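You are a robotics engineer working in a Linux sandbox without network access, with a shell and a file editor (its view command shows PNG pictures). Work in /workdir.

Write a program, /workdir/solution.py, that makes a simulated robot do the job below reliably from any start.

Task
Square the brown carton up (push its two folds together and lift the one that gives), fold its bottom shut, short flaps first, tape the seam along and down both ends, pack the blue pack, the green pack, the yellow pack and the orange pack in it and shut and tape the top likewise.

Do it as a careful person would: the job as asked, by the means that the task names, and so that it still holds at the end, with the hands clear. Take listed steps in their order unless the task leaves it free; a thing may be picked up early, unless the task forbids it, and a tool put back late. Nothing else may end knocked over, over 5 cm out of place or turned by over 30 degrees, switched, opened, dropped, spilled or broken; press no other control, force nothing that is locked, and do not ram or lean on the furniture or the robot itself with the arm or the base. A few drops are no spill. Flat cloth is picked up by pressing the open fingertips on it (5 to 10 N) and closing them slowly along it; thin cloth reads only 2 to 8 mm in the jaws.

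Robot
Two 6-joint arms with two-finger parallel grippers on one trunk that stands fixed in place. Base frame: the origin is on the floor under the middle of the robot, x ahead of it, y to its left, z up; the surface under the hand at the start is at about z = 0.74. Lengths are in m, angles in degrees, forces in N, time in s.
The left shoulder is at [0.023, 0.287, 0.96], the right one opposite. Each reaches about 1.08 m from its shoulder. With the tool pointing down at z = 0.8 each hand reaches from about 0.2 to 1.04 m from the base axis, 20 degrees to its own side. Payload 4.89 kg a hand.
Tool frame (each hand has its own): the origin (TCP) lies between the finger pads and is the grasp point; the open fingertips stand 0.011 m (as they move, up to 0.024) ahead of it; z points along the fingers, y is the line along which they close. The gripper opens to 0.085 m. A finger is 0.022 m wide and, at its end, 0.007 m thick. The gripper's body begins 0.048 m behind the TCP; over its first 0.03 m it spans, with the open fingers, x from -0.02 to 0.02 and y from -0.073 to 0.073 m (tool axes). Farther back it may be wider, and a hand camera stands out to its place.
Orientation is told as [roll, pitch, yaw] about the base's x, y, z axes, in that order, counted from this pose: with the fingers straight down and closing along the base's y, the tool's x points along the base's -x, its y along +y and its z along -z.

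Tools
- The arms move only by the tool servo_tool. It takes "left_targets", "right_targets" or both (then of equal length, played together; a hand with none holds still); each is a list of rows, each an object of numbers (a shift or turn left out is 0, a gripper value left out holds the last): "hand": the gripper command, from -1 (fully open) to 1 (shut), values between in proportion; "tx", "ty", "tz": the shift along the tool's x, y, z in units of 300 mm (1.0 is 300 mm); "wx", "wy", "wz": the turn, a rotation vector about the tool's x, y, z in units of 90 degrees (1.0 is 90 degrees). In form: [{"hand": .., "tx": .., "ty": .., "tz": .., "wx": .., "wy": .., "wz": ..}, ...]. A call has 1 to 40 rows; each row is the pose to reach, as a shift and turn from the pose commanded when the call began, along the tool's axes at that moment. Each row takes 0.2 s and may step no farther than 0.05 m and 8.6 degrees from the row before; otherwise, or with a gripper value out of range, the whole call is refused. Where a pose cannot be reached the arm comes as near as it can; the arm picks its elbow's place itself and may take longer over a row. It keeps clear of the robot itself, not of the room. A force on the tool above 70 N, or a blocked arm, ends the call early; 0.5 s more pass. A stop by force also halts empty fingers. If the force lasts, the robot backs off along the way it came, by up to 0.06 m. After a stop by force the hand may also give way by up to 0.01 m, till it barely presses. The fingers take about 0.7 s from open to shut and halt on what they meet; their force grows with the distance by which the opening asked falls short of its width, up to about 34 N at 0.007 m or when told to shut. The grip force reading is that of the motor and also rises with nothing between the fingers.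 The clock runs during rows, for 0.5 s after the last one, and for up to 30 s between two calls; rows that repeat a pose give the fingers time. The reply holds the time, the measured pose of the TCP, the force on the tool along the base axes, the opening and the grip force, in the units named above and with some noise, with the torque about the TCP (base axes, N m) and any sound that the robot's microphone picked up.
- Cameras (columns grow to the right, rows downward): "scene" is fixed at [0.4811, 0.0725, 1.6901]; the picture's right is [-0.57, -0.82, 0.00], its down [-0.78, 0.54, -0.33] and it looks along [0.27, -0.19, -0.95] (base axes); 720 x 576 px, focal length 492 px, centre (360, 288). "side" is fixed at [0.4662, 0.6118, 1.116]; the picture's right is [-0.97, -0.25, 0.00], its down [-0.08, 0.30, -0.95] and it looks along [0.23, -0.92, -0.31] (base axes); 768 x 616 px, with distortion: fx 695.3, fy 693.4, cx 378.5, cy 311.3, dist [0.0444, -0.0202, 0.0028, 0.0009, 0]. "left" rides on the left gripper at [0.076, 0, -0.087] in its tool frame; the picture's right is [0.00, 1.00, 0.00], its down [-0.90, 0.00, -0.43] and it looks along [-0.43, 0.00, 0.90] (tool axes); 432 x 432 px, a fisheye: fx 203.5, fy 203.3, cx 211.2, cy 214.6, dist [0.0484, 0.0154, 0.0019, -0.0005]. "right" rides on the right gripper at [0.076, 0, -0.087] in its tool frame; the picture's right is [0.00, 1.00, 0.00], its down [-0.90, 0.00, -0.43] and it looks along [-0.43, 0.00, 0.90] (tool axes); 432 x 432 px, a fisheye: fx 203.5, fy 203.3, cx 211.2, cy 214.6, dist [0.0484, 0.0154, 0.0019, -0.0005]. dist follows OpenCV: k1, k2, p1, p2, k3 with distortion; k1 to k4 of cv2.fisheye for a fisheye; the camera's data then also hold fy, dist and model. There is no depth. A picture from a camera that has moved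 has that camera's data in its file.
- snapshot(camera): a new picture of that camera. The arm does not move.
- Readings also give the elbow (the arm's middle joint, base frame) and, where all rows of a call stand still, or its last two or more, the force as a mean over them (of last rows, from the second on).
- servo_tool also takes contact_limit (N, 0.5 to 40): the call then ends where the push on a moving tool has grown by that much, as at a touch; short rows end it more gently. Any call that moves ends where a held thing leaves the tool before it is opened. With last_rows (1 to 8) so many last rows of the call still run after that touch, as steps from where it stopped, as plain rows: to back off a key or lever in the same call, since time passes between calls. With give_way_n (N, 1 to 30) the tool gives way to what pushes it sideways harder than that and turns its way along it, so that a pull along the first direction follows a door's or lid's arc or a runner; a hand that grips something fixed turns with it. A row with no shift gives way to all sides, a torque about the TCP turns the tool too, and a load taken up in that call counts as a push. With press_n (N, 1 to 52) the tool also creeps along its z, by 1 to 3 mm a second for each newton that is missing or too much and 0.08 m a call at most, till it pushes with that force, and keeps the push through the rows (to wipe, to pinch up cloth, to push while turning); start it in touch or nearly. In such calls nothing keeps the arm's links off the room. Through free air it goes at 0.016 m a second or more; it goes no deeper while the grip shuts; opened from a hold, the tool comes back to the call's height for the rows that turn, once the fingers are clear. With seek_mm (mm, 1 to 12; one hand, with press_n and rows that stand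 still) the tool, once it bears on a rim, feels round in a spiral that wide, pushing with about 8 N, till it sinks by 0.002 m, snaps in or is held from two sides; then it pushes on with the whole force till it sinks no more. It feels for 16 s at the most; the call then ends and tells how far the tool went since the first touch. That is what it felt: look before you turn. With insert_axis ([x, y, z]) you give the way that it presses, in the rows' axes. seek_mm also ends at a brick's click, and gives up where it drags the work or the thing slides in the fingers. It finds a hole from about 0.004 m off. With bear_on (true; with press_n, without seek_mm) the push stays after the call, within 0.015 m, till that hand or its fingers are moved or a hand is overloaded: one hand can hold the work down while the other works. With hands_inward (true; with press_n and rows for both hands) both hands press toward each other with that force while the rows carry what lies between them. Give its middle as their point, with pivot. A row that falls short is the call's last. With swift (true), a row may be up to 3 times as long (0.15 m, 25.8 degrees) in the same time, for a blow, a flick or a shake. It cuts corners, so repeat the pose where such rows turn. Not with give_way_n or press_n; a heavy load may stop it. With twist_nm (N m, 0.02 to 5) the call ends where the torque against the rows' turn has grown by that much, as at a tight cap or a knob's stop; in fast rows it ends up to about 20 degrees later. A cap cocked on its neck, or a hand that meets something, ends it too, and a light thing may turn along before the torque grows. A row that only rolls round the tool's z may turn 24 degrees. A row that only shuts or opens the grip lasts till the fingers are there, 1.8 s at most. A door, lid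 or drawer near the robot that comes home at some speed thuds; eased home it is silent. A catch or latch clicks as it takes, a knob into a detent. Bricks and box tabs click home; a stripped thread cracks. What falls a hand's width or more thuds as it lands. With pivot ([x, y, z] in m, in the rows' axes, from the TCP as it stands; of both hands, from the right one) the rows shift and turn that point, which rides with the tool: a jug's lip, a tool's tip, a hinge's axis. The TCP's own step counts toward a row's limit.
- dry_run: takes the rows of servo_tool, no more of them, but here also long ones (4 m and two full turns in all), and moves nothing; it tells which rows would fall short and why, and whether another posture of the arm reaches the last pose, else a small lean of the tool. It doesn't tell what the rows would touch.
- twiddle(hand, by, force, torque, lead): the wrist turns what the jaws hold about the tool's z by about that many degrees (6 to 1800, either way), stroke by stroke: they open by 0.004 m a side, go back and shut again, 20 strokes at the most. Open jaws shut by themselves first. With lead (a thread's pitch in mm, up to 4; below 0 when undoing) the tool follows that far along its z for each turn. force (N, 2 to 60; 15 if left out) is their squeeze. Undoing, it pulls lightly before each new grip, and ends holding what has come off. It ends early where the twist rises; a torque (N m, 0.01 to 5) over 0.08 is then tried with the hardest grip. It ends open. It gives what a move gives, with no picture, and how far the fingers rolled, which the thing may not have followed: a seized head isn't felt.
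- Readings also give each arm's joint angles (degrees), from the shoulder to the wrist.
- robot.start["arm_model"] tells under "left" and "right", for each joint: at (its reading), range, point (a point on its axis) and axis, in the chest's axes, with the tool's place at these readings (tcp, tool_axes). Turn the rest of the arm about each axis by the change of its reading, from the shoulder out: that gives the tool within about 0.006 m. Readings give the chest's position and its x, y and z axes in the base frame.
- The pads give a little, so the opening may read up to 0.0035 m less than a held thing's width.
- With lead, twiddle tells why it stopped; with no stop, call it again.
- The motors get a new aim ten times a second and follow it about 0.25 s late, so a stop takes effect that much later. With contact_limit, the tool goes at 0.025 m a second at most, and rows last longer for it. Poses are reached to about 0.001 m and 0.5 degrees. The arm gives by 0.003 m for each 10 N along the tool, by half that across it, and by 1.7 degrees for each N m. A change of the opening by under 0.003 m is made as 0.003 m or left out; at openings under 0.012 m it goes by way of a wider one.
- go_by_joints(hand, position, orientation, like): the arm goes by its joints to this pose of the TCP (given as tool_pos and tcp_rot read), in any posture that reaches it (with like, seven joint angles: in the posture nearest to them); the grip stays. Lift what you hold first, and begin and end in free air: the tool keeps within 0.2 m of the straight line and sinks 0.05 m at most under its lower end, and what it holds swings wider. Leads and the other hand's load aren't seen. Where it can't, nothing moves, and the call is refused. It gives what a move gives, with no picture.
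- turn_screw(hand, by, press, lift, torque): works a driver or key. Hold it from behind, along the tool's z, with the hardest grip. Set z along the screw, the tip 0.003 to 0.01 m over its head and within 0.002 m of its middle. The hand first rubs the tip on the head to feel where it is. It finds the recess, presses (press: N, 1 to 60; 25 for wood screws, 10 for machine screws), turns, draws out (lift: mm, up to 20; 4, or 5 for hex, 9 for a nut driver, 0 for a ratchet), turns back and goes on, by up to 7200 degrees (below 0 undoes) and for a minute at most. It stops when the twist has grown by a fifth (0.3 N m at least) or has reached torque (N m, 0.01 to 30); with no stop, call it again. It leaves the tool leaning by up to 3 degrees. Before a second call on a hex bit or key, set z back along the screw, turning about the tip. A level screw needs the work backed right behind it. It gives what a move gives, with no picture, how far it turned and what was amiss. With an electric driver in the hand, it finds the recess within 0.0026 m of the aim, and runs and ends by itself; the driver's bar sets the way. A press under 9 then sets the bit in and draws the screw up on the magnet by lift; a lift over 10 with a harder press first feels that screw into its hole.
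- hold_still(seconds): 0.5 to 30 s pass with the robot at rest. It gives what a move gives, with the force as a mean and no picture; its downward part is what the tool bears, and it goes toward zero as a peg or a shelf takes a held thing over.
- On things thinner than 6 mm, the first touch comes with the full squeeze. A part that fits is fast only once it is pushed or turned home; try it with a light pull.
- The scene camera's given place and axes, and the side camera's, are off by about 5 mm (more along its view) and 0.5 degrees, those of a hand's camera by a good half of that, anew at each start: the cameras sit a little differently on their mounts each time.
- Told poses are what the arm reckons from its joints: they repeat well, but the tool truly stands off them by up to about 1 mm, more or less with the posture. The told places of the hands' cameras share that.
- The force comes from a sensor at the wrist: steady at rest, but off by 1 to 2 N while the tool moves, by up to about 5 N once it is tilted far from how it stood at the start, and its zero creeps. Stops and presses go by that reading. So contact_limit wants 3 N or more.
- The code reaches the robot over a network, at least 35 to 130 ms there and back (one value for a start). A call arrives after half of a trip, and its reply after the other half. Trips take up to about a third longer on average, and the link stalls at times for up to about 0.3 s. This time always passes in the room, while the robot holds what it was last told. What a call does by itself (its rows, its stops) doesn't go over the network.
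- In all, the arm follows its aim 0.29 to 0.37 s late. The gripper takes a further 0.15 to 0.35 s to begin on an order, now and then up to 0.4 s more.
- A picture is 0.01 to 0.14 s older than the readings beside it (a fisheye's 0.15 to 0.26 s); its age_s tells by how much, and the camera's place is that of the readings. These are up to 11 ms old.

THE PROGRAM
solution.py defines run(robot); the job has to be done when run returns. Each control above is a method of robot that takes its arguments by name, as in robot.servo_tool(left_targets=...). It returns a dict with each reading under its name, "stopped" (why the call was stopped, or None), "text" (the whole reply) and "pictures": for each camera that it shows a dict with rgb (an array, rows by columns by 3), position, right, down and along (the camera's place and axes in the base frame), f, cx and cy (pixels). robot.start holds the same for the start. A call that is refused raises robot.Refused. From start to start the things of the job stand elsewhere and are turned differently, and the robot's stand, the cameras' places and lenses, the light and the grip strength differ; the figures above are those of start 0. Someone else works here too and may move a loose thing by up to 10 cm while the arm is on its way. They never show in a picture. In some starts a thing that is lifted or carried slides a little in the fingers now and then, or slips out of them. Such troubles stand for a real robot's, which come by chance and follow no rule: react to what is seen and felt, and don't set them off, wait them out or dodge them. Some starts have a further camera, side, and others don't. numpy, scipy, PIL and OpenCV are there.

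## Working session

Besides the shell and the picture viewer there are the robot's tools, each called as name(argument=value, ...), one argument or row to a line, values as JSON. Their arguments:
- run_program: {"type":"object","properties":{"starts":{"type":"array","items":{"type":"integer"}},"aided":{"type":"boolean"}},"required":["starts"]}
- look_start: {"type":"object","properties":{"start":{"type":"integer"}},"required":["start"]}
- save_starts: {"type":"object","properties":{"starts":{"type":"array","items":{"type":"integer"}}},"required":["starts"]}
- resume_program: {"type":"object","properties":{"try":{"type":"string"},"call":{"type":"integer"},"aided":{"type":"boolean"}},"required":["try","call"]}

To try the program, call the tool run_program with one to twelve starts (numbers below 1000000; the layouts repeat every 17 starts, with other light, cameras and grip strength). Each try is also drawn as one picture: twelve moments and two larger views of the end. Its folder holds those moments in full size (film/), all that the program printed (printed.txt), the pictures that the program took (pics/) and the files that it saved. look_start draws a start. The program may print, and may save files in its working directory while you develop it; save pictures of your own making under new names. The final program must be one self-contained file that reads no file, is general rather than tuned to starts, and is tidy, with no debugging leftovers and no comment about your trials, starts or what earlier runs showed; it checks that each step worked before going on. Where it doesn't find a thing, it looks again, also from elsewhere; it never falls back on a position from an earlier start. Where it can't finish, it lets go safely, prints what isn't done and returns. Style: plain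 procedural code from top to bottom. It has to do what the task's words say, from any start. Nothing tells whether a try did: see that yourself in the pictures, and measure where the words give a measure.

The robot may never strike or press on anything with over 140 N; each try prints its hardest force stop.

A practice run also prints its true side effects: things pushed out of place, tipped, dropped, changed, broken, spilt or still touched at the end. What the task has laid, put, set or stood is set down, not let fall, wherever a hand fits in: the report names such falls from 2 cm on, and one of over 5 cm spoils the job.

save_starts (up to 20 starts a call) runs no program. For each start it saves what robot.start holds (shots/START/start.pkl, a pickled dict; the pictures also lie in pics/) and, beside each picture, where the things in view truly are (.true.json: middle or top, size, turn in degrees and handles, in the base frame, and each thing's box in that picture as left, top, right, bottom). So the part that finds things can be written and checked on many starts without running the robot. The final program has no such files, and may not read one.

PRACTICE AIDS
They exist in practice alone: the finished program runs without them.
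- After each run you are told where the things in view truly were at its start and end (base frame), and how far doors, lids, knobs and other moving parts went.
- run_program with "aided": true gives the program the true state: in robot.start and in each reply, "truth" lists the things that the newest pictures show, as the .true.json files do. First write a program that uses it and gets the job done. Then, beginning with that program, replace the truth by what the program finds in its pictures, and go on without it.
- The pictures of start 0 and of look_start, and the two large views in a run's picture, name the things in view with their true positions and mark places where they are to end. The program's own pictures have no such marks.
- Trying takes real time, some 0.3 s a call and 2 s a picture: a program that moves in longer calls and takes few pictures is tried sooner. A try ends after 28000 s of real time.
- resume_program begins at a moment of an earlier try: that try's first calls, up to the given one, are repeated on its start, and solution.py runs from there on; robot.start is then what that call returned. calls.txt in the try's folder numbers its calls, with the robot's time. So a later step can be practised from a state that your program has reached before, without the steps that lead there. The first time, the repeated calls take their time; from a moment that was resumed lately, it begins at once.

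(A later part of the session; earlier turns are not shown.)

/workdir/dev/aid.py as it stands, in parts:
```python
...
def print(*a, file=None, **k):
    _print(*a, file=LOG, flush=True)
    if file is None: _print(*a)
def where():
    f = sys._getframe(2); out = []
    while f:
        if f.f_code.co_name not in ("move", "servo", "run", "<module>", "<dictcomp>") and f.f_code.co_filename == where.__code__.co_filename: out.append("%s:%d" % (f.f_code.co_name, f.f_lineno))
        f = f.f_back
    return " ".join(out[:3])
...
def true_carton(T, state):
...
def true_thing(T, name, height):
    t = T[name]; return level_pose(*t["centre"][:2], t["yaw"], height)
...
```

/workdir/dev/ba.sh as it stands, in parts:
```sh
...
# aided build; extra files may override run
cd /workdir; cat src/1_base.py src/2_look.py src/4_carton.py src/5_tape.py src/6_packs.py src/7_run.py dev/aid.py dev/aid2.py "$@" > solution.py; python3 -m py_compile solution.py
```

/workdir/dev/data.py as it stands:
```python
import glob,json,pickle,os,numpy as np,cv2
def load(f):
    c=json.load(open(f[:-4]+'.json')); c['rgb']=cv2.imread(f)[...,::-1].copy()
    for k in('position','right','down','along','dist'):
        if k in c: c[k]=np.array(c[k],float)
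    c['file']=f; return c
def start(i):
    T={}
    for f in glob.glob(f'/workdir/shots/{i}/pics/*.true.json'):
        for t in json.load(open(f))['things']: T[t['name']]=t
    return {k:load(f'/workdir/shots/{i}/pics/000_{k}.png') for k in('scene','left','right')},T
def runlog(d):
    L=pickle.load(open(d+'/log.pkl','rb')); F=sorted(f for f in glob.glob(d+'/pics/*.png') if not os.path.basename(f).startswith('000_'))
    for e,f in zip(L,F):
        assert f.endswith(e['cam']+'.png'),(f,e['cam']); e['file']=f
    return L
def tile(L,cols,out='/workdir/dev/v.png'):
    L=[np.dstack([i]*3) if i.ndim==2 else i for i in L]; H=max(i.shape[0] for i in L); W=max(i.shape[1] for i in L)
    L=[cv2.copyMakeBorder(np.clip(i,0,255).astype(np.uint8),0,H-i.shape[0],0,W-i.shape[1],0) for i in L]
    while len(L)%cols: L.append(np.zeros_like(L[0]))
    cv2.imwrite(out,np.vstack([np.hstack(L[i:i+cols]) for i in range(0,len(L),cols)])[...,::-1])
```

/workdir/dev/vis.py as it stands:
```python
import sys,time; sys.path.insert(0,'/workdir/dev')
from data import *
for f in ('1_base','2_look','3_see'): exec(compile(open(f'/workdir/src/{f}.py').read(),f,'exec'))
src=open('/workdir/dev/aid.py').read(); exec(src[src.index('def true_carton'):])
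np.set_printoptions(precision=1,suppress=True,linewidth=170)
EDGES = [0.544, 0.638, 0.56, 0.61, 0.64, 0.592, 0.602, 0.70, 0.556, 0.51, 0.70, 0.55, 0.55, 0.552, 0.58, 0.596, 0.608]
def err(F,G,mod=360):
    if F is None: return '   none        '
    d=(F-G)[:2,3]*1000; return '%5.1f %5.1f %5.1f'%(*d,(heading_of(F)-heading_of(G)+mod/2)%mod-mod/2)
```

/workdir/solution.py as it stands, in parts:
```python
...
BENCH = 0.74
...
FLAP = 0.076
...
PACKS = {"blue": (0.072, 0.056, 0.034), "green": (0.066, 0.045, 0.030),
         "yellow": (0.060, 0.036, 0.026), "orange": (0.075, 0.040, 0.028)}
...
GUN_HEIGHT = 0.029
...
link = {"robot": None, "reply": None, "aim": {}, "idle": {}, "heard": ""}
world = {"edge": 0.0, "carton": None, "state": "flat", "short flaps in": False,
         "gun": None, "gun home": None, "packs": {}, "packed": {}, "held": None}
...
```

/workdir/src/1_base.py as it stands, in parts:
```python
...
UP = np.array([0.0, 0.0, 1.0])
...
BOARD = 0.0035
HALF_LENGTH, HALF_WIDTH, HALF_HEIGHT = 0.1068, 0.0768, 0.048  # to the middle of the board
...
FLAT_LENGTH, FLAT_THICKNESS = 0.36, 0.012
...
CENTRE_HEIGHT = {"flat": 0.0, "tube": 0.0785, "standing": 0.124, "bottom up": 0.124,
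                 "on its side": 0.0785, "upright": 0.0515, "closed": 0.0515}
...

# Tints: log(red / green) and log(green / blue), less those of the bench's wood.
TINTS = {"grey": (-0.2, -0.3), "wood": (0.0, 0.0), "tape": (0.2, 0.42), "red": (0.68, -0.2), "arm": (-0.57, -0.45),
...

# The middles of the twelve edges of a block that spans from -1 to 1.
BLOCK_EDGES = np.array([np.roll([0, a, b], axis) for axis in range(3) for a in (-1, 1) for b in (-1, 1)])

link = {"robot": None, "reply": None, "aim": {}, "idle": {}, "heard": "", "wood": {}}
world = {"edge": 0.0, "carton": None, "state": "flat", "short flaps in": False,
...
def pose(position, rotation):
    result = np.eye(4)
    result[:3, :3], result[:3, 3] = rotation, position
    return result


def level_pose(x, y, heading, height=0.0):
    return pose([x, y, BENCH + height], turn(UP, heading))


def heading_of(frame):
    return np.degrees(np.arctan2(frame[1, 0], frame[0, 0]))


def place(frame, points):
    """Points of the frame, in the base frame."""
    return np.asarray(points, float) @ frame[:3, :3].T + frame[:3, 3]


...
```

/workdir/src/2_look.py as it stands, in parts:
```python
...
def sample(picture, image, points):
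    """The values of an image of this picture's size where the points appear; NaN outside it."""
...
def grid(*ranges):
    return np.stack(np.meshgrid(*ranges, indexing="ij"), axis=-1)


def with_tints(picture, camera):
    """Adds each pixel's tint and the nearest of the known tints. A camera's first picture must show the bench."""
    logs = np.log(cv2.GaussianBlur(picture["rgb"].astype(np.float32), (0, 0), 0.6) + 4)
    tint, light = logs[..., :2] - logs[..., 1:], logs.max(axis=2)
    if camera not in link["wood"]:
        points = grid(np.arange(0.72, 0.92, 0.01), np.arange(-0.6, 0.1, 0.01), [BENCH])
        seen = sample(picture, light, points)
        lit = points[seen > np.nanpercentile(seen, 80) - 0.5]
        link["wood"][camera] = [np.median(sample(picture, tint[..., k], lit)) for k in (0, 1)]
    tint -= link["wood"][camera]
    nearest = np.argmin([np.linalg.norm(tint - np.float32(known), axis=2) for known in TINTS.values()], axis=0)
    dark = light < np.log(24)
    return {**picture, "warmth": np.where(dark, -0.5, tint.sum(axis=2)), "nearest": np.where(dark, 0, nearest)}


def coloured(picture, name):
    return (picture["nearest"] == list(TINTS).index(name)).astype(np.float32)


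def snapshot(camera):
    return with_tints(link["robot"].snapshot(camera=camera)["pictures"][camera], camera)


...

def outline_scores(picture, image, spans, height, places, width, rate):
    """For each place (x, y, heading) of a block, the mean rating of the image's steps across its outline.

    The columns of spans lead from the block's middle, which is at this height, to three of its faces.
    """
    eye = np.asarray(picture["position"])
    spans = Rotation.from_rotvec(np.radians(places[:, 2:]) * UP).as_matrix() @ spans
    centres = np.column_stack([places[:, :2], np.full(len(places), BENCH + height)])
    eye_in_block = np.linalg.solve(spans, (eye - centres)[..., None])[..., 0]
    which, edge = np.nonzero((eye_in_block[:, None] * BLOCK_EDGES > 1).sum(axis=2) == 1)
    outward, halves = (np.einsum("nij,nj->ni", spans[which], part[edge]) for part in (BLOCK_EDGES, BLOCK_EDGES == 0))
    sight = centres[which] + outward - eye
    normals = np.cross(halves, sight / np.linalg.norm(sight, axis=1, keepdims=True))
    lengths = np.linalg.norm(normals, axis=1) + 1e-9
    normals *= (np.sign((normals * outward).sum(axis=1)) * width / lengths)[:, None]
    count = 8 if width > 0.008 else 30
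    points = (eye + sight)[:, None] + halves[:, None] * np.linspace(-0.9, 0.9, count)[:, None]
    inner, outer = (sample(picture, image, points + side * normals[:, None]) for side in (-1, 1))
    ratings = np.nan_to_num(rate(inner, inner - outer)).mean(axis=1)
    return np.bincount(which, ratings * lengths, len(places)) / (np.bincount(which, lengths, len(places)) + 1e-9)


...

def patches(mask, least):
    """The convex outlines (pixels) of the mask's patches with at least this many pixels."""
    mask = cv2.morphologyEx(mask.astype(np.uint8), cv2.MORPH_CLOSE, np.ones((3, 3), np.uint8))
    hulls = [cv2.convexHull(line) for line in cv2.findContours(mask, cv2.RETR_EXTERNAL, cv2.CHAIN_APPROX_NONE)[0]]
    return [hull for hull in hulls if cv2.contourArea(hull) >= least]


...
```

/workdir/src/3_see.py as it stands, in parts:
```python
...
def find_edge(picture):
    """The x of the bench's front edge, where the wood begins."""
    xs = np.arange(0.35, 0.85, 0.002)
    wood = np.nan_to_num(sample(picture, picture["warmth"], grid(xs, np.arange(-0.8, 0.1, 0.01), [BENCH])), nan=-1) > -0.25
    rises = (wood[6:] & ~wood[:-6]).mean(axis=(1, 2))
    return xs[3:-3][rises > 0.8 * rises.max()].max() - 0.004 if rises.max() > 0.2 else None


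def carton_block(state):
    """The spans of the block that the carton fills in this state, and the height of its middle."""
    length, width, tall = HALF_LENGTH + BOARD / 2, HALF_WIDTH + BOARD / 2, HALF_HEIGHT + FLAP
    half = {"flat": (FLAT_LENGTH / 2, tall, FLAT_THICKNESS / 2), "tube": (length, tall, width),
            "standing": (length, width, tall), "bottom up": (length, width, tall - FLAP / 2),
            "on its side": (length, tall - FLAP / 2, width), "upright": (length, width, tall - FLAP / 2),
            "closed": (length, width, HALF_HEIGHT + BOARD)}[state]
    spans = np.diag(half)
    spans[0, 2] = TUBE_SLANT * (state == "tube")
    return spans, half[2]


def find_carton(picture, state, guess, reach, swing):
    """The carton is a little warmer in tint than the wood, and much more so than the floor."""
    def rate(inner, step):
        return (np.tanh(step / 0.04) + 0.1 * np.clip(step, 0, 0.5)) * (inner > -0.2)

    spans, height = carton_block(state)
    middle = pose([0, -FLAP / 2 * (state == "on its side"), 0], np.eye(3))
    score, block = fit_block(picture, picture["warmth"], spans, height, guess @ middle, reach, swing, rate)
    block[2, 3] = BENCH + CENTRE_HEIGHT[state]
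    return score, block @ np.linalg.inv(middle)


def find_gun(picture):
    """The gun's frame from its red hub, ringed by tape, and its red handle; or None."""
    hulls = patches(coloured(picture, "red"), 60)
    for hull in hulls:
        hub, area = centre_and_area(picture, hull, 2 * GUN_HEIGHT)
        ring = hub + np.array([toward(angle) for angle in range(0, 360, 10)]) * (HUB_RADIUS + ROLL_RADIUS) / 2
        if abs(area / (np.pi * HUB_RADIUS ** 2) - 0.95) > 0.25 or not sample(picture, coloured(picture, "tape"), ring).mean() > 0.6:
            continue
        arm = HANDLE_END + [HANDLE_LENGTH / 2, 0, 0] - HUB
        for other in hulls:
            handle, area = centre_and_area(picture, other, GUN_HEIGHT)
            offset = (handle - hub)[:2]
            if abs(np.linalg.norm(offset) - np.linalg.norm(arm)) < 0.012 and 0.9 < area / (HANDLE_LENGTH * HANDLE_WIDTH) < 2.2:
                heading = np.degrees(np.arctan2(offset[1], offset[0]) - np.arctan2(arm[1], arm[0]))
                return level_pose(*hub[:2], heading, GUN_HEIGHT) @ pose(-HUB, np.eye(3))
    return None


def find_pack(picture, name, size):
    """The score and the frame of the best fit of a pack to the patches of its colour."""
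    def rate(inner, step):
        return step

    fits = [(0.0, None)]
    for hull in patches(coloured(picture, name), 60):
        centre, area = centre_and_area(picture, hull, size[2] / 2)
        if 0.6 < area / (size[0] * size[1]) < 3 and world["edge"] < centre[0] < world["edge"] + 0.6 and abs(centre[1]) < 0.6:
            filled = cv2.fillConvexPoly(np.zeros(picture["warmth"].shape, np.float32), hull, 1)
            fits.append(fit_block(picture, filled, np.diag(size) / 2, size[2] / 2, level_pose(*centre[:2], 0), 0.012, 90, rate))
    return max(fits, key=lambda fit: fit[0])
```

```bash
cd /workdir/dev; cat > v2.py <<'E'
from vis import *
rng=np.random.default_rng(0)
for d in ['025_start0','026_start10','026_start6']:
    L=runlog('/workdir/runs/'+d); link['wood']={}; world['edge']=EDGES[int(d.split('start')[1])]
    for i,e in enumerate(L):
        p=with_tints(load(e['file']),e['cam']); w=e['where']
        if 'look_at' in w and 'see_carton' in w:
            st=L[i+1]['world']['state']; T=dict(e['truth']); T.update(L[i+1]['truth']); G=true_carton(T,st)
            g=G@level_pose(*rng.uniform(-.07,.07,2),rng.uniform(-20,20),-BENCH)
            s,F=find_carton(p,st,g,.11,30)
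            others=' '.join('%s %.2f'%(o[:4],find_carton(p,o,g,.11,30)[0]) for o in {'flat':['tube'],'tube':['flat','standing'],'standing':['tube'],'bottom up':['on its side','standing'],'on its side':['bottom up','upright'],'upright':['on its side']}[st])
            print(d[4:],i,'%-11s %.2f'%(st,s),err(F,G),'| in box frame',(F-G)[:3,3]@G[:3,:2]*1000,others)
        elif 'survey' in w or 'see_gun:' in w:
            T=e['truth']; print(d[4:],i,e['cam'],'gun',err(find_gun(p),true_thing(T,'red tape gun',GUN_HEIGHT)) if 'red tape gun' in T else find_gun(p) is not None, 'edge',find_edge(p))
        if e['cam']=='scene' and i==0 or 'see_pack:' in w:
            for n,sz in PACKS.items():
                s,F=find_pack(p,n,sz); print('      ',e['cam'],n,'%.2f'%s,err(F,true_thing(e['truth'],n+' pack',0),180) if n+' pack' in e['truth'] else '')
E
python3 v2.py
```

```text
start0 0 scene gun True edge 0.5460000000000002
       scene blue 0.94  -3.9  10.6   0.5
       scene green 0.91  -3.4  11.6  -1.9
       scene yellow 0.48 283.6 -39.1  74.2
       scene orange 0.95  -4.6  12.6  -0.4
start0 1 right gun  -6.2  -3.9   0.2 edge 0.5520000000000002
start0 2 flat        0.62   3.9  -3.6  -1.3 | in box frame [2.8 4.5] tube 0.56
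start0 4 flat        0.76   3.4  -2.6   1.7 | in box frame [2.5 3.5] tube 0.53
start0 6 flat        0.64   4.4  -1.3  -0.6 | in box frame [1.3 4.4] tube 0.47
start0 8 tube        0.65   3.2  -3.2  -0.2 | in box frame [3.3 3.2] flat 0.53 stan 0.48
start0 10 tube        0.64   3.3  -3.6   0.1 | in box frame [3.6 3.3] flat 0.51 stan 0.47
start0 12 standing    0.69   0.1  -2.8   0.1 | in box frame [ 2.  -1.9] tube 0.56
start0 14 standing    0.69 -19.8  51.5 -45.0 | in box frame [-50.2  23. ] tube 0.59
start0 16 bottom up   0.83  -1.1  -2.7  -0.4 | in box frame [ 1.1 -2.7] on i 0.59 stan 0.40
start0 18 right gun  -7.0  -4.6   0.6 edge 0.5540000000000002
start0 23 bottom up   0.88  -1.6  -0.6  -0.3 | in box frame [-0.7 -1.5] on i 0.65 stan 0.50
start0 25 bottom up   0.87  -0.5  -2.2  -0.8 | in box frame [ 1.2 -1.9] on i 0.66 stan 0.50
start0 27 bottom up   0.88  -0.5  -4.0  -1.1 | in box frame [ 3.9 -0.8] on i 0.66 stan 0.60
start0 29 on its side 0.83   1.9  -0.4  -1.1 | in box frame [0.5 1.9] bott 0.67 upri 0.67
start0 31 on its side 0.83   1.8  -0.8  -1.1 | in box frame [0.9 1.8] bott 0.67 upri 0.67
start0 33 upright     0.82  -0.2  -2.1  -0.8 | in box frame [ 1.3 -1.6] on i 0.57
start0 35 upright     0.81  -0.0  -2.8  -0.6 | in box frame [ 2.  -2.1] on i 0.57
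       scene blue 0.93  -3.9  10.6   0.6
       scene green 0.91  -3.5  11.7  -2.1
       scene yellow 0.47 277.0 -11.0  17.1
       scene orange 0.95  -4.6  12.6  -0.4
       right blue 0.79  -1.3  -2.4  -0.2
       right green 0.79  -4.3  -1.5  -2.1
       right yellow 0.30 -12.8 -13.3 -85.1
       right orange 0.00    none        
       scene blue 0.53  -1.7   8.5  -0.8
       scene green 0.91  -3.5  11.7  -2.1
       scene yellow 0.57 271.5 -43.1 -15.1
       scene orange 0.95  -4.7  12.7  -0.4
       right blue 0.00    none        
       right green 0.91  -1.8  -2.5  -0.7
       right yellow 0.68  -1.5  -2.8   1.7
       right orange 0.90  -3.6  -2.0  -0.9
start10 0 scene gun True edge 0.6960000000000003
       scene blue 0.93  -5.5   3.1   0.5
       scene green 0.95  -5.5   3.1  -0.2
       scene yellow 0.00    none        
       scene orange 0.95  -6.1   2.9   0.4
start10 1 right gun    none         edge 0.7040000000000003
start10 2 flat        0.59   1.9   1.0  -0.2 | in box frame [-0.2  2.2] tube 0.52
start10 4 flat        0.66   6.6   1.9  -0.2 | in box frame [-1.5  6.7] tube 0.51
start10 6 flat        0.65   5.2  -2.7   0.6 | in box frame [3. 5.] tube 0.49
start10 8 flat        0.65   2.6   0.7  -0.3 | in box frame [-0.6  2.7] tube 0.50
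start10 10 tube        0.60   1.6   4.9  -1.4 | in box frame [-4.8  1.9] flat 0.53 stan 0.48
start10 12 tube        0.62   2.2  -3.8  -0.3 | in box frame [3.9 2. ] flat 0.51 stan 0.43
start10 14 standing    0.61   1.4   5.0   0.2 | in box frame [-4.5  2.6] tube 0.48
start10 16 standing    0.60   0.9   4.7   0.5 | in box frame [-4.3  2.1] tube 0.47
start10 18 standing    0.63   5.1  -2.1   0.6 | in box frame [5.1 2.1] tube 0.50
start10 20 bottom up   0.68   1.1  -0.7   1.0 | in box frame [1.3 0.3] on i 0.50 stan 0.47
start10 22 right gun True edge None
start6 0 scene gun True edge 0.6020000000000002
       scene blue 0.91   0.3  -5.9  -0.1
       scene green 0.92   0.8  -5.1  -0.4
       scene yellow 0.70   1.1  -4.4  -0.2
       scene orange 0.88   0.3  -4.8  -0.9
start6 1 right gun  -6.3  -0.9   1.3 edge 0.6100000000000002
start6 2 flat        0.53   4.9   7.4  -0.1 | in box frame [-8.8 -1.3] tube 0.44
start6 4 flat        0.61   4.5   5.7  -0.9 | in box frame [-5.8  4.3] tube 0.49
start6 6 tube        0.60   3.8   6.8  -0.9 | in box frame [-6.9  3.5] flat 0.54 stan 0.54
start6 8 tube        0.61   3.8   6.5  -0.9 | in box frame [-6.6  3.6] flat 0.54 stan 0.54
start6 10 standing    0.48  -1.2   6.5  -2.9 | in box frame [-5.4  3.8] tube 0.41
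start6 12 standing    0.56   5.4  20.3 -44.2 | in box frame [-10.3  18.3] tube 0.53
start6 14 bottom up   0.68  -3.3   2.9  -0.9 | in box frame [-4.4 -0.2] on i 0.63 stan 0.49
start6 16 right gun True edge 0.6500000000000002
```

```bash
cd /workdir/dev; cat >> vis.py <<'E'
from L import project as proj
PAL=np.array([(90,90,90),(190,160,120),(160,90,20),(255,0,0),(120,220,255),(0,0,255),(0,170,0),(255,255,0),(255,140,0)],np.uint8)
def draw_block(im,p,F,spans,h,col,k=1):
    for e in BLOCK_EDGES:
        P=(e+(e==0)*np.linspace(-1,1,9)[:,None])@spans.T@F[:3,:3].T+[F[0,3],F[1,3],BENCH+h]
        cv2.polylines(im,[np.round((proj(p,P)+.5)*k-.5).astype(np.int32)],False,col,1)
    return im
def warm(p): return np.dstack([np.clip(110+p['warmth']*600,0,255).astype(np.uint8)]*3).copy()
E
cat > v3.py <<'E'
from vis import *
out=[]
for d,ii in (('025_start0',[14,6]),('026_start6',[2,10,12]),('026_start10',[2,1])):
    L=runlog('/workdir/runs/'+d); link['wood']={}
    for i,e in enumerate(L):
        p=with_tints(load(e['file']),e['cam'])
        if i in ii:
            im=warm(p)
            if i>1:
                st=L[i+1]['world']['state']; T=dict(e['truth']); T.update(L[i+1]['truth']); G=true_carton(T,st)
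                draw_block(im,p,G,*carton_block(st),(0,255,0)) if 'standing'==st else 0
            else: im=PAL[p['nearest']]
            out.append(im[:320])
        if i==0 and d[2]=='5': 
            s=np.vstack([p['rgb'][255:335,205:335],PAL[p['nearest']][255:335,205:335]]); out.append(cv2.resize(s,None,fx=2,fy=2,interpolation=0))
tile(out,4)
E
python3 v3.py
```

```text
(no output)
```

View /workdir/dev/v.png

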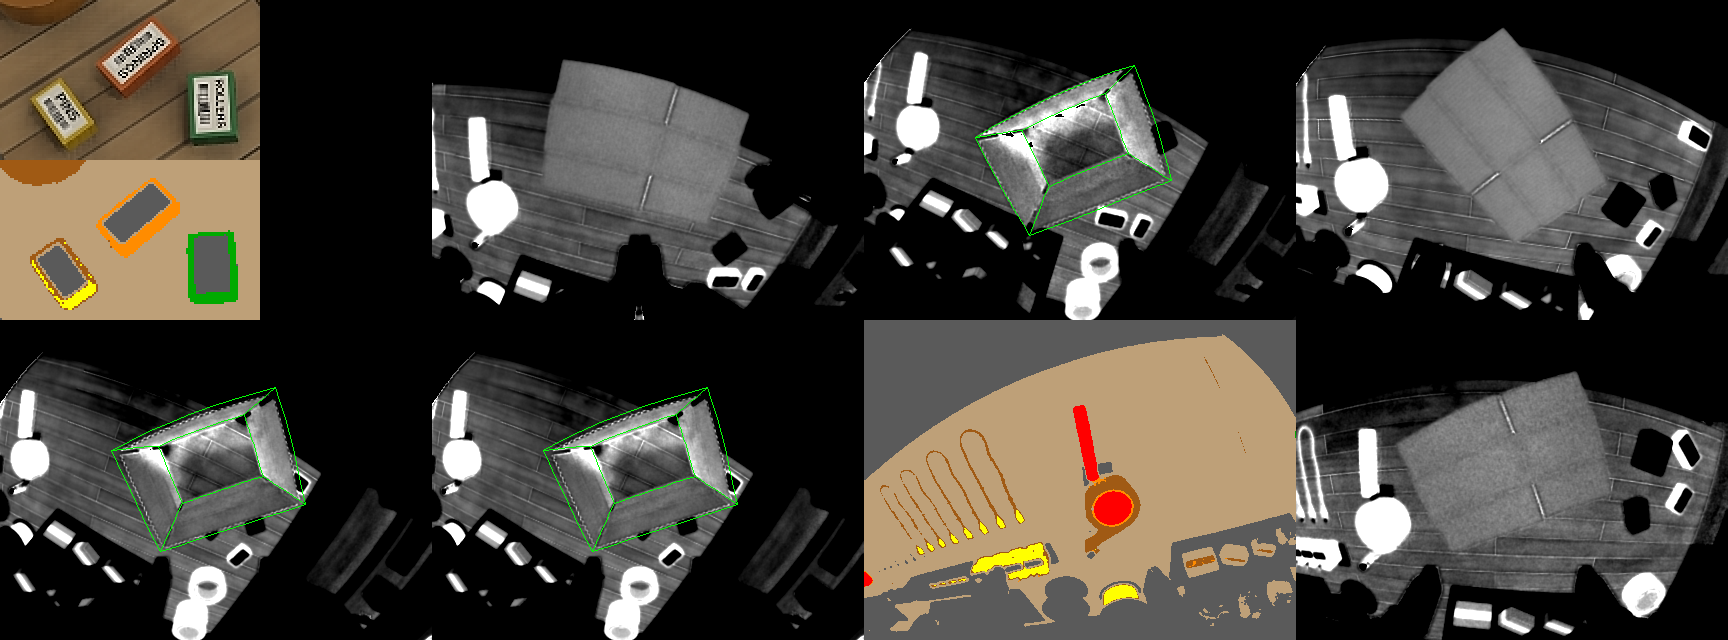

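```bash
cd /workdir/dev; cat > v4.py <<'E'
from vis import *
# per side: offset of the strongest step from the model's top rectangle, with the true pose
for d in ['025_start0','026_start10','026_start6']:
    L=runlog('/workdir/runs/'+d); link['wood']={}
    for i,e in enumerate(L):
        p=with_tints(load(e['file']),e['cam']); w=e['where']
        if 'look_at' in w and 'see_carton' in w:
            st=L[i+1]['world']['state']; T=dict(e['truth']); T.update(L[i+1]['truth']); G=true_carton(T,st)
            sp,h=carton_block(st); B=level_pose(G[0,3],G[1,3],heading_of(G),h)@pose([0,-FLAP/2*(st=='on its side'),0],np.eye(3))
            o=[];m=[]
            for ax in (0,1):
                for s in (-1,1):
                    offs=np.arange(-.016,.016,.0005); t=np.linspace(-.85,.85,60)
                    P=sp[:,2]+s*sp[:,ax]+t[None,:,None]*sp[:,1-ax]+offs[:,None,None]*s*np.eye(3)[ax]
                    v=sample(p,p['warmth'],place(B,P)); stp=np.nanmedian(v[:-10]-v[10:],axis=1); k=np.argmax(stp); o.append(offs[k+5]*1000); m.append(stp[k]*100)
            print(d[4:],i,'%-11s'%st,'h%.0f'%heading_of(G),'u-,u+,v-,v+',np.array(o),'half-size err %.1f %.1f'%((o[0]+o[1])/2,(o[2]+o[3])/2),'steps',np.array(m).round(),'eye',place(np.linalg.inv(B),p['position'])*100)
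E
python3 v4.py
```

```text
start0 2 flat        h-101 u-,u+,v-,v+ [-3.   1.   0.   3.5] half-size err -1.0 1.8 steps [2. 6. 6. 2.] eye [ 1.4966 -3.518  37.29  ]
start0 4 flat        h-92 u-,u+,v-,v+ [-3.5  1.5 -0.5 -5. ] half-size err -1.0 -2.7 steps [ 2.  7. 33.  3.] eye [ 1.2886 -5.5367 37.36  ]
start0 6 flat        h-90 u-,u+,v-,v+ [-3.   1.5  0.  10.5] half-size err -0.7 5.3 steps [ 2.  8. 32.  2.] eye [ 1.07 -3.97 37.27]
start0 8 tube        h-90 u-,u+,v-,v+ [-6.5 -1.  -0.5  3.5] half-size err -3.7 1.5 steps [19. 12. 37.  3.] eye [ 1.6521 -3.8915 37.905 ]
start0 10 tube        h-90 u-,u+,v-,v+ [-7.  -1.  -0.5  3.5] half-size err -4.0 1.5 steps [21. 13. 38.  3.] eye [ 1.6621 -3.8916 37.905 ]
start0 12 standing    h-44 u-,u+,v-,v+ [-5.  -0.5  0.5 -2. ] half-size err -2.7 -0.7 steps [34. 12. 21.  7.] eye [-1.4278 -3.5657 37.88  ]
start0 14 standing    h-44 u-,u+,v-,v+ [-6.   0.   0.5 -2. ] half-size err -3.0 -0.7 steps [34. 10. 21.  7.] eye [-1.4066 -3.573  37.88  ]
start0 16 bottom up   h-45 u-,u+,v-,v+ [-3.5  0.   3.  -3.5] half-size err -1.7 -0.2 steps [12.  6. 11.  5.] eye [-1.57   -3.3771 41.63  ]
start0 23 bottom up   h-45 u-,u+,v-,v+ [ 1.  -2.5  2.  -2. ] half-size err -0.7 0.0 steps [53.  8. 10.  4.] eye [-1.7995 -3.6503 41.6   ]
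start0 25 bottom up   h-45 u-,u+,v-,v+ [-0.5 -1.   2.  -1.5] half-size err -0.7 0.3 steps [53.  8. 10.  4.] eye [-1.7571 -3.6506 41.58  ]
start0 27 bottom up   h-85 u-,u+,v-,v+ [-5.   1.5  0.5 -0.5] half-size err -1.7 0.0 steps [24.  9.  8.  4.] eye [ 1.1196 -3.592  41.7   ]
start0 29 on its side h-89 u-,u+,v-,v+ [-2.5 -1.5  0.   2.5] half-size err -2.0 1.3 steps [ 7. 12. 36.  6.] eye [ 1.3742  0.1622 37.925 ]
start0 31 on its side h-89 u-,u+,v-,v+ [-3.5 -1.   0.   2. ] half-size err -2.2 1.0 steps [ 7. 13. 35.  6.] eye [ 1.4043  0.1719 37.915 ]
start0 33 upright     h-44 u-,u+,v-,v+ [-3.5  0.  -0.5 -2. ] half-size err -1.7 -1.2 steps [13.  9. 19.  6.] eye [-1.7629 -3.3026 34.38  ]
start0 35 upright     h-44 u-,u+,v-,v+ [-4.5  0.5 -0.5 -2.5] half-size err -2.0 -1.5 steps [13.  9. 19.  7.] eye [-1.7487 -3.3028 34.38  ]
start10 2 flat        h-66 u-,u+,v-,v+ [-2.  -2.  -0.5 -7.5] half-size err -2.0 -4.0 steps [ 4.  3. 10.  2.] eye [-1.4092 -3.4562 37.24  ]
start10 4 flat        h-87 u-,u+,v-,v+ [-11.5  -1.   -3.5   7. ] half-size err -6.2 1.8 steps [ 3.  6. 32.  3.] eye [-0.8813 -4.5927 37.26  ]
start10 6 flat        h-87 u-,u+,v-,v+ [-5.5  0.  -3.5  6. ] half-size err -2.7 1.3 steps [ 3.  6. 32.  2.] eye [-0.7715 -4.4082 37.37  ]
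start10 8 flat        h-88 u-,u+,v-,v+ [-11.5   0.5  -3.5   4. ] half-size err -5.5 0.3 steps [ 3.  7. 33.  3.] eye [-0.5991 -4.3935 37.31  ]
start10 10 tube        h-87 u-,u+,v-,v+ [-5.5 -3.  -2.5  0. ] half-size err -4.2 -1.2 steps [20. 10. 38.  2.] eye [ 0.2736 -3.8696 37.925 ]
start10 12 tube        h-87 u-,u+,v-,v+ [-4.5 -3.5 -3.5  1. ] half-size err -4.0 -1.2 steps [20. 10. 38.  2.] eye [ 0.2636 -3.8691 37.945 ]
start10 14 standing    h-75 u-,u+,v-,v+ [-2.5 -3.  11.   1.5] half-size err -2.7 6.3 steps [9. 8. 8. 7.] eye [ -0.839  -10.3726  36.65  ]
start10 16 standing    h-75 u-,u+,v-,v+ [-3.5 -3.  12.   1. ] half-size err -3.2 6.5 steps [9. 7. 8. 6.] eye [ -0.8171 -10.3681  36.62  ]
start10 18 standing    h-45 u-,u+,v-,v+ [-3.5 -3.5 -7.5  1.5] half-size err -3.5 -3.0 steps [35.  9. 11.  9.] eye [-6.1499 -8.2821 36.69  ]
start10 20 bottom up   h-45 u-,u+,v-,v+ [-3.5 -1.5 -1.   0.5] half-size err -2.5 -0.2 steps [9. 3. 9. 5.] eye [-5.9731 -7.6337 40.45  ]
start6 2 flat        h-132 u-,u+,v-,v+ [-2.5 -6.   1.5 -8.5] half-size err -4.2 -3.5 steps [ 3. 10.  5.  3.] eye [ 2.998  -2.2142 37.25  ]
start6 4 flat        h-92 u-,u+,v-,v+ [-4.  -5.  -3.5  1.5] half-size err -4.5 -1.0 steps [ 2.  8. 33.  2.] eye [ 2.4126 -3.6263 37.32  ]
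start6 6 tube        h-92 u-,u+,v-,v+ [-5.5 -7.5 -4.5  0.5] half-size err -6.5 -2.0 steps [16. 12. 38.  3.] eye [ 1.9511 -3.6655 37.965 ]
start6 8 tube        h-92 u-,u+,v-,v+ [-6.  -7.  -4.5  0.5] half-size err -6.5 -2.0 steps [17. 14. 38.  3.] eye [ 1.9611 -3.6652 37.965 ]
start6 10 standing    h-44 u-,u+,v-,v+ [-5.5 -5.5 -4.  -1.5] half-size err -5.5 -2.7 steps [37.  7. 24.  8.] eye [-1.1023 -3.5408 37.94  ]
start6 12 standing    h-44 u-,u+,v-,v+ [-6.  -5.5 -4.5 -1. ] half-size err -5.7 -2.7 steps [37.  7. 23.  8.] eye [-1.1021 -3.5266 37.94  ]
start6 14 bottom up   h-45 u-,u+,v-,v+ [-1.  -5.5 -3.   0. ] half-size err -3.2 -1.5 steps [15.  5. 12.  5.] eye [-1.1292 -3.3607 41.72  ]
```

```bash
cd /workdir/dev; cat > v5.py <<'E'
from vis import *
out=[]
for d,ii in (('025_start0',[6,8]),('026_start6',[2,14]),('026_start10',[2,4])):
    L=runlog('/workdir/runs/'+d); link['wood']={}
    for i,e in enumerate(L):
        p=with_tints(load(e['file']),e['cam'])
        if i in ii:
            st=L[i+1]['world']['state']; T=dict(e['truth']); T.update(L[i+1]['truth']); G=true_carton(T,st)
            sp,h=carton_block(st); B=level_pose(G[0,3],G[1,3],heading_of(G),2*h)
            P=place(B,grid(np.arange(-.23,.23,.0011),np.arange(.165,-.165,-.0011),[0])[:,:,0].transpose(1,0,2))
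            l=np.log(p['rgb'].astype(np.float32).mean(2)+4); a=np.nan_to_num(sample(p,l,P)); b=np.nan_to_num(sample(p,cv2.GaussianBlur(p['warmth'].astype(np.float32),(0,0),1),P))
            out+= [128+(a-np.median(a[100:200,150:270]))*450,150+(b-np.median(b[100:200,150:270]))*1300]
tile(out,4)
E
python3 v5.py
```

```text
(no output)
```

View /workdir/dev/v.png

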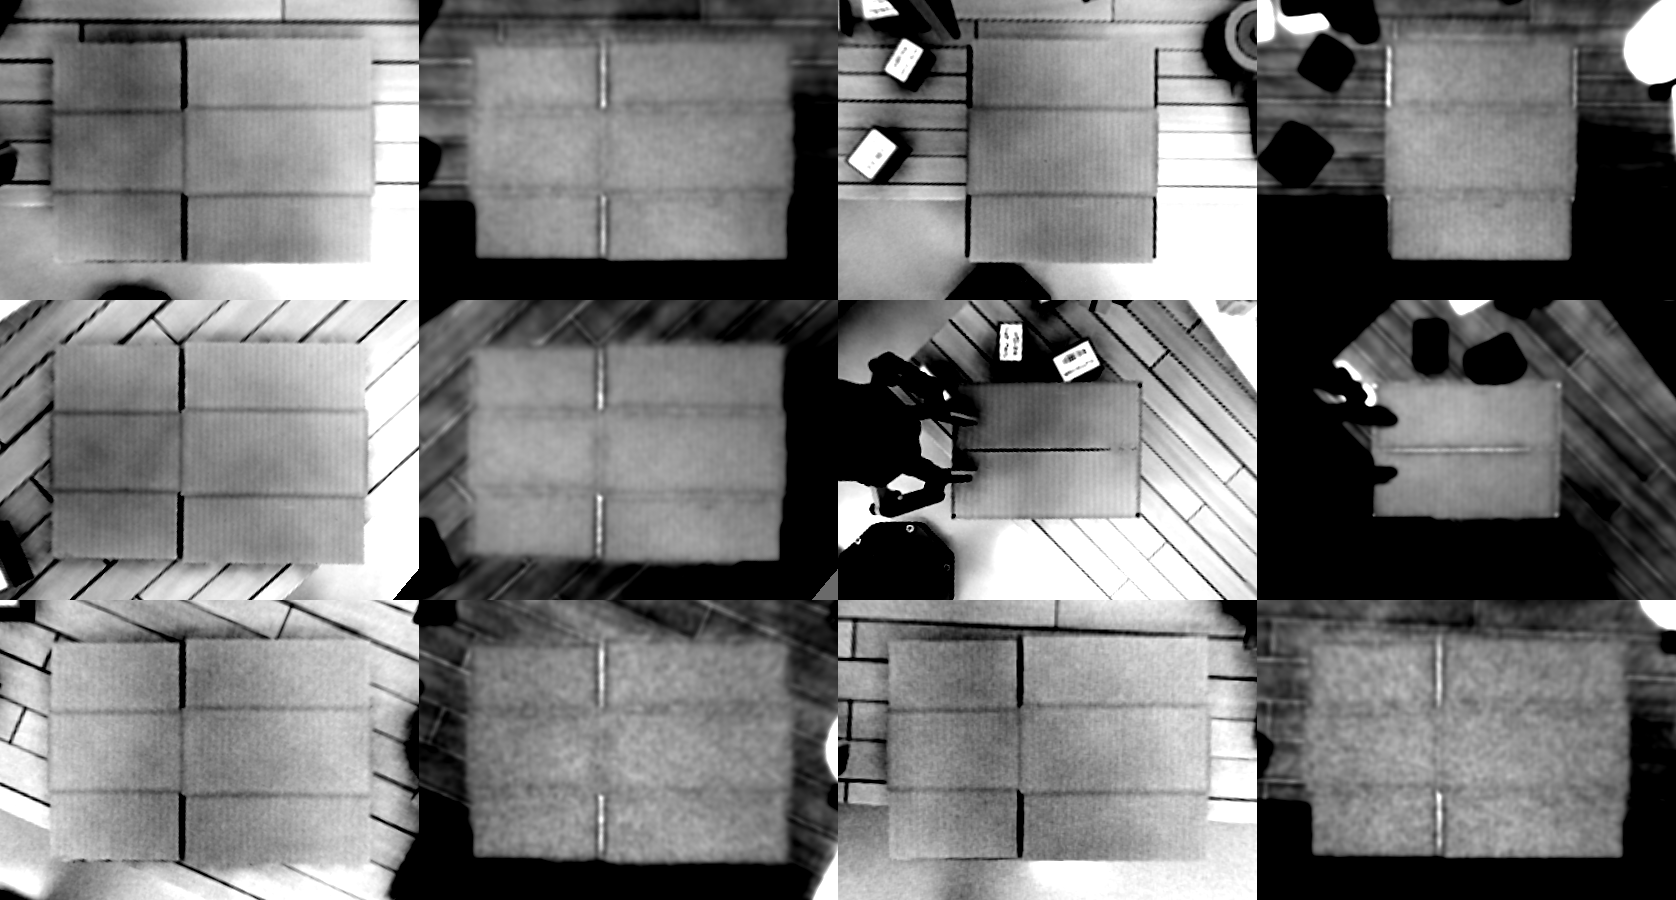

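```bash
cd /workdir; python3 - <<'E'
p='src/2_look.py'; s=open(p).read()
a=s.index('def with_tints'); b=s.index('def snapshot')
s=s[:a]+'''def with_tints(picture, camera):
    """Adds each pixel's light, warmth and nearest known tint. A camera's first picture must show the bench."""
    logs = np.log(cv2.GaussianBlur(picture["rgb"].astype(np.float32), (0, 0), 0.6) + 4)
    tint, light = logs[..., :2] - logs[..., 1:], logs.max(axis=2)
    if camera not in link["board"]:
        points = grid(np.arange(0.62, 0.95, 0.01), np.arange(-0.52, 0.0, 0.01), [BENCH]).reshape(-1, 3)
        seen = np.column_stack([sample(picture, cv2.blur(layer, (5, 5)), points) for layer in (*cv2.split(tint), light)])
        lit = seen[seen[:, 2] > np.nanpercentile(seen[:, 2], 80) - 0.5, :2]
        warmest = lit[np.argsort(lit.sum(axis=1))][int(0.7 * len(lit)):int(0.9 * len(lit))]
        link["board"][camera] = np.median(warmest, axis=0)
    tint -= link["board"][camera]
    nearest = np.argmin([np.linalg.norm(tint - np.float32(known), axis=2) for _, *known in TINTS], axis=0)
    dark = light < np.log(20)
    return {**picture, "light": light, "warmth": np.where(dark, -0.3, tint.sum(axis=2)), "tint": np.where(dark, 0, nearest)}


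def coloured(picture, *names):
    return np.float32([name in names for name, *_ in TINTS])[picture["tint"]]


'''+s[b:]
a=s.index('def outline_scores'); b=s.index('def patches')
s=s[:a]+'''def outline_scores(picture, layers, block, places, width, rate):
    """For each place (x, y, heading) of a block, the mean rating of the layers' steps across its outline.

    A block is a matrix whose columns lead from its middle to three of its faces, and the height of that middle.
    """
    eye = np.asarray(picture["position"])
    spans = Rotation.from_rotvec(np.radians(places[:, 2:]) * UP).as_matrix() @ block[0]
    centres = np.column_stack([places[:, :2], np.full(len(places), BENCH + block[1])])
    eye_in_block = np.linalg.solve(spans, (eye - centres)[..., None])[..., 0]
    which, edge = np.nonzero((eye_in_block[:, None] * BLOCK_EDGES > 1).sum(axis=2) == 1)
    outward, halves = (np.einsum("nij,nj->ni", spans[which], part[edge]) for part in (BLOCK_EDGES, BLOCK_EDGES == 0))
    sight = centres[which] + outward - eye
    normals = np.cross(halves, sight / np.linalg.norm(sight, axis=1, keepdims=True))
    lengths = np.linalg.norm(normals, axis=1) + 1e-9
    normals *= (np.sign((normals * outward).sum(axis=1)) * width / lengths)[:, None]
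    points = (eye + sight)[:, None] + halves[:, None] * np.linspace(-0.9, 0.9, 9 if len(places) > 3000 else 36)[:, None]
    steps = np.array([sample(picture, layer, points - normals[:, None]) - sample(picture, layer, points + normals[:, None])
                      for layer in layers])
    ratings = rate(np.nan_to_num(steps))
    return np.bincount(which, ratings * lengths, len(places)) / (np.bincount(which, lengths, len(places)) + 1e-9)


def mean_step(steps):
    return steps.mean(axis=(0, 2))


def sharpness(steps):
    """Rates a step of either sign that runs along each third of an edge."""
    thirds = steps.reshape(*steps.shape[:2], 3, -1).mean(axis=3)
    return np.log1p(np.linalg.norm(thirds, axis=0) / 0.05).mean(axis=1)


def fit_block(picture, layers, block, guess, reach, swing, widths, rate=mean_step):
    """Searches round the guess, coarse to fine, for the level pose in which a block's outline fits; with its score."""
    steps = np.array([1, 1, np.degrees(1 / np.linalg.norm(block[0][:2].sum(axis=1)))]) * widths[0]
    counts = np.ceil(np.array([reach, reach, swing]) / steps)
    places = [*guess[:2, 3], heading_of(guess)] + grid(*[np.arange(-n, n + 1) for n in counts]).reshape(-1, 3) * steps
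    pixel = np.linalg.norm([*guess[:2, 3], BENCH + 2 * block[1]] - np.asarray(picture["position"])) / picture["f"]
    for width in np.maximum(widths, 1.2 * pixel):
        blurred = [cv2.GaussianBlur(layer.astype(np.float32), (0, 0), 0.4 * width / pixel) for layer in layers]
        scores = outline_scores(picture, blurred, block, places, width, rate)
        best = places[np.argsort(-scores)[:20]]
        steps /= 2
        places = (best[:, None] + grid(*[(-1, 0, 1)] * 3).reshape(-1, 3) * steps).reshape(-1, 3)
        places = np.unique(places.round(6), axis=0)
    return scores.max(), level_pose(*best[0], block[1])


'''+s[b:]
open(p,'w').write(s)
p='src/3_see.py'; s=open(p).read()
a=s.index('def find_carton'); b=s.index('def find_gun')
s=s[:a]+'''def find_carton(picture, state, guess, reach, swing):
    """The score and the frame of the carton, which is a little warmer in tint than the wood round it."""
    block, middle = carton_block(state), pose([0, -FLAP / 2 * (state == "on its side"), 0], np.eye(3))
    board = np.clip((picture["warmth"] + 0.09) / 0.07, 0, 1)
    score, rough = fit_block(picture, [board], block, guess @ middle, reach, swing, [0.014, 0.012, 0.012, 0.012])
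    frame = fit_block(picture, [3 * picture["warmth"], picture["light"]], block, rough, 0.006, 1.5,
                      [0.003] * 3, sharpness)[1]
    frame[2, 3] = BENCH + CENTRE_HEIGHT[state]
    return score, frame @ np.linalg.inv(middle)


'''+s[b:]
s=s.replace('''    def rate(inner, step):
        return step

''','').replace("fits.append(fit_block(picture, filled, np.diag(size) / 2, size[2] / 2, level_pose(*centre[:2], 0), 0.012, 90, rate))",
"fits.append(fit_block(picture, [filled], (np.diag(size) / 2, size[2] / 2), level_pose(*centre[:2], 0),\n                                  0.01, 90, [0.005, 0.004, 0.003, 0.003, 0.003]))")
s=s.replace("nan=-1) > -0.25","nan=-1) > -0.3")
s=s.replace('''    length, width, tall = HALF_LENGTH + BOARD / 2, HALF_WIDTH + BOARD / 2, HALF_HEIGHT + FLAP
''','''    length, width, tall = HALF_LENGTH, HALF_WIDTH + BOARD / 2, HALF_HEIGHT + FLAP
''').replace('"flat": (FLAT_LENGTH / 2, tall','"flat": (FLAT_LENGTH / 2 - 0.001, tall')
open(p,'w').write(s)
p='src/1_base.py'; s=open(p).read()
a=s.index('# Tints:'); b=s.index('# The middles of the twelve')
s=s[:a]+'''# Tints: log(red / green) and log(green / blue), less those of the carton's board.
TINTS = [("grey", -0.22, -0.33), ("wood", -0.02, -0.03), ("tape", 0.18, 0.39), ("red", 0.66, -0.23),
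         ("arm", -0.59, -0.48), ("blue", -0.42, -0.65), ("green", -0.62, 0.05), ("orange", 0.4, 0.24),
         ("yellow", -0.02, 0.85), ("yellow", -0.09, 0.36)]

'''+s[b:]
s=s.replace('"wood": {}}','"board": {}}')
open(p,'w').write(s)
E
cd dev; sed -i "s/link\['wood'\]/link['board']/" v*.py; python3 v2.py | cut -c1-110
```

```text
start0 0 scene gun True edge 0.5460000000000002
       scene blue 0.94  -4.1  10.7   0.3
       scene green 0.90  -3.5  11.8  -2.3
       scene yellow 0.61  -4.7  13.6  -4.0
       scene orange 0.94  -4.8  12.6  -0.3
start0 1 right gun  -6.3  -3.9   0.2 edge 0.5520000000000002
start0 2 flat        0.61   1.0  -4.2  -1.3 | in box frame [3.9143 1.7324] tube 0.53
start0 4 flat        0.67  -0.1  -3.4  -0.2 | in box frame [3.3856 0.0617] tube 0.51
start0 6 flat        0.70  -0.4  -4.7  -0.6 | in box frame [ 4.679 -0.37 ] tube 0.49
start0 8 tube        0.67  -0.1  -1.9  -0.4 | in box frame [ 1.8746 -0.1528] flat 0.45 stan 0.40
start0 10 tube        0.67  -0.2  -2.2  -0.2 | in box frame [ 2.202  -0.2399] flat 0.45 stan 0.39
start0 12 standing    0.53   0.9  -2.7  -0.8 | in box frame [ 2.5041 -1.2607] tube 0.38
start0 14 standing    0.54   1.6  -2.9  -0.5 | in box frame [ 3.1747 -0.8863] tube 0.38
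start0 16 bottom up   0.66  -1.3  -3.5  -0.5 | in box frame [ 1.5237 -3.4519] on i 0.64 stan 0.41
start0 18 right gun  -7.0  -4.5   0.7 edge 0.5520000000000002
start0 23 bottom up   0.72  -1.6  -1.7  -0.1 | in box frame [ 0.0091 -2.3584] on i 0.67 stan 0.40
start0 25 bottom up   0.72  -1.8  -2.4  -0.0 | in box frame [ 0.4231 -2.9764] on i 0.67 stan 0.40
start0 27 bottom up   0.72  -0.3  -3.2  -0.7 | in box frame [ 3.173 -0.58 ] on i 0.65 stan 0.43
start0 29 on its side 0.77   0.7  -0.9  -0.3 | in box frame [0.8866 0.6597] bott 0.71 upri 0.71
start0 31 on its side 0.77   0.4  -1.1  -0.2 | in box frame [1.1164 0.3477] bott 0.71 upri 0.71
start0 33 upright     0.57   0.5  -1.7  -0.9 | in box frame [ 1.5523 -0.8042] on i 0.54
start0 35 upright     0.57   0.5  -2.4  -0.7 | in box frame [ 2.0976 -1.3689] on i 0.54
       scene blue 0.94  -4.1  10.7   0.3
       scene green 0.90  -3.6  11.8  -2.3
       scene yellow 0.61  -5.0  13.6  -3.0
       scene orange 0.94  -4.8  12.6  -0.3
       right blue 0.94  -1.5  -2.3  -0.1
       right green 0.86  -4.2  -1.7  -1.8
       right yellow 0.86  -6.2  -3.4  -1.0
       right orange 0.00    none        
       scene blue 0.53  -1.9   8.6  -0.8
       scene green 0.90  -3.6  11.8  -2.3
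       scene yellow 0.61  -4.7  13.7  -4.0
       scene orange 0.94  -4.8  12.6  -0.3
       right blue 0.00    none        
       right green 0.96  -1.5  -2.5  -0.5
       right yellow 0.96  -2.4  -3.5  -0.4
       right orange 0.96  -3.5  -2.0  -0.8
start10 0 scene gun True edge 0.6940000000000003
       scene blue 0.94  -5.8   2.9   1.1
       scene green 0.96  -5.5   2.8  -0.2
       scene yellow 0.75  -5.8   2.7   0.0
       scene orange 0.94  -6.4   3.3   0.7
start10 1 right gun    none         edge 0.7040000000000003
start10 2 flat        0.68  -0.9   0.8  -0.3 | in box frame [-1.105  -0.5176] tube 0.56
start10 4 flat        0.68   3.5  -1.9  -0.7 | in box frame [2.0832 3.3544] tube 0.48
start10 6 flat        0.68   3.0  -3.1  -1.1 | in box frame [3.2043 2.812 ] tube 0.48
start10 8 flat        0.69   4.0  -2.0  -0.2 | in box frame [2.1677 3.9453] tube 0.47
start10 10 tube        0.65   1.8  -0.4  -0.9 | in box frame [0.5403 1.7871] flat 0.44 stan 0.44
start10 12 tube        0.67   2.1   0.1  -0.4 | in box frame [0.0294 2.1389] flat 0.45 stan 0.46
start10 14 standing    0.36 -27.8  86.6 -14.8 | in box frame [-90.8433  -4.4654] tube 0.29
start10 16 standing    0.38 -28.8  86.9 -14.7 | in box frame [-91.4015  -5.3822] tube 0.33
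start10 18 standing    0.45   2.1   2.0   0.8 | in box frame [0.0549 2.8824] tube 0.37
start10 20 bottom up   0.54  -0.2   0.4   1.2 | in box frame [-0.4092  0.1781] on i 0.53 stan 0.47
start10 22 right gun True edge None
start6 0 scene gun True edge 0.6020000000000002
       scene blue 0.94   0.4  -6.0  -0.3
       scene green 0.94   0.8  -4.9  -0.5
       scene yellow 0.76   0.5  -4.9   0.1
       scene orange 0.91   0.2  -4.7  -1.1
start6 1 right gun  -6.3  -0.9   1.3 edge 0.6100000000000002
start6 2 flat        0.63   5.3   3.0  -1.7 | in box frame [-5.7635  1.8909] tube 0.39
start6 4 flat        0.68   3.7   5.6   0.1 | in box frame [-5.7576  3.5177] tube 0.51
start6 6 tube        0.65   4.4   6.0  -1.0 | in box frame [-6.1162  4.169 ] flat 0.44 stan 0.45
start6 8 tube        0.65   3.7   5.1  -0.6 | in box frame [-5.2532  3.5274] flat 0.45 stan 0.45
start6 10 standing    0.42   1.0   3.9   1.4 | in box frame [-2.0438  3.4715] tube 0.34
start6 12 standing    0.43   1.1   3.9   1.5 | in box frame [-1.9552  3.5527] tube 0.42
start6 14 bottom up   0.70  -0.2   2.4   0.4 | in box frame [-1.8158  1.5712] on i 0.64 stan 0.34
start6 16 right gun True edge 0.6520000000000002
```

```bash
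cd /workdir/dev; cat > v3.py <<'E'
from vis import *
out=[]
for d,ii in (('025_start0',[33]),('026_start6',[12]),('026_start10',[14,20])):
    L=runlog('/workdir/runs/'+d); link['board']={}
    for i,e in enumerate(L):
        p=with_tints(load(e['file']),e['cam'])
        if i in ii:
            out+=[p['rgb'][:300,60:400],(np.clip((p["warmth"] + 0.09) / 0.07, 0, 1)*255)[:300,60:400],((p['light']-4)*170)[:300,60:400]]
tile([out[3*j+i] for i in range(3) for j in range(4)],4)
E
python3 v3.py
```

```text
(no output)
```

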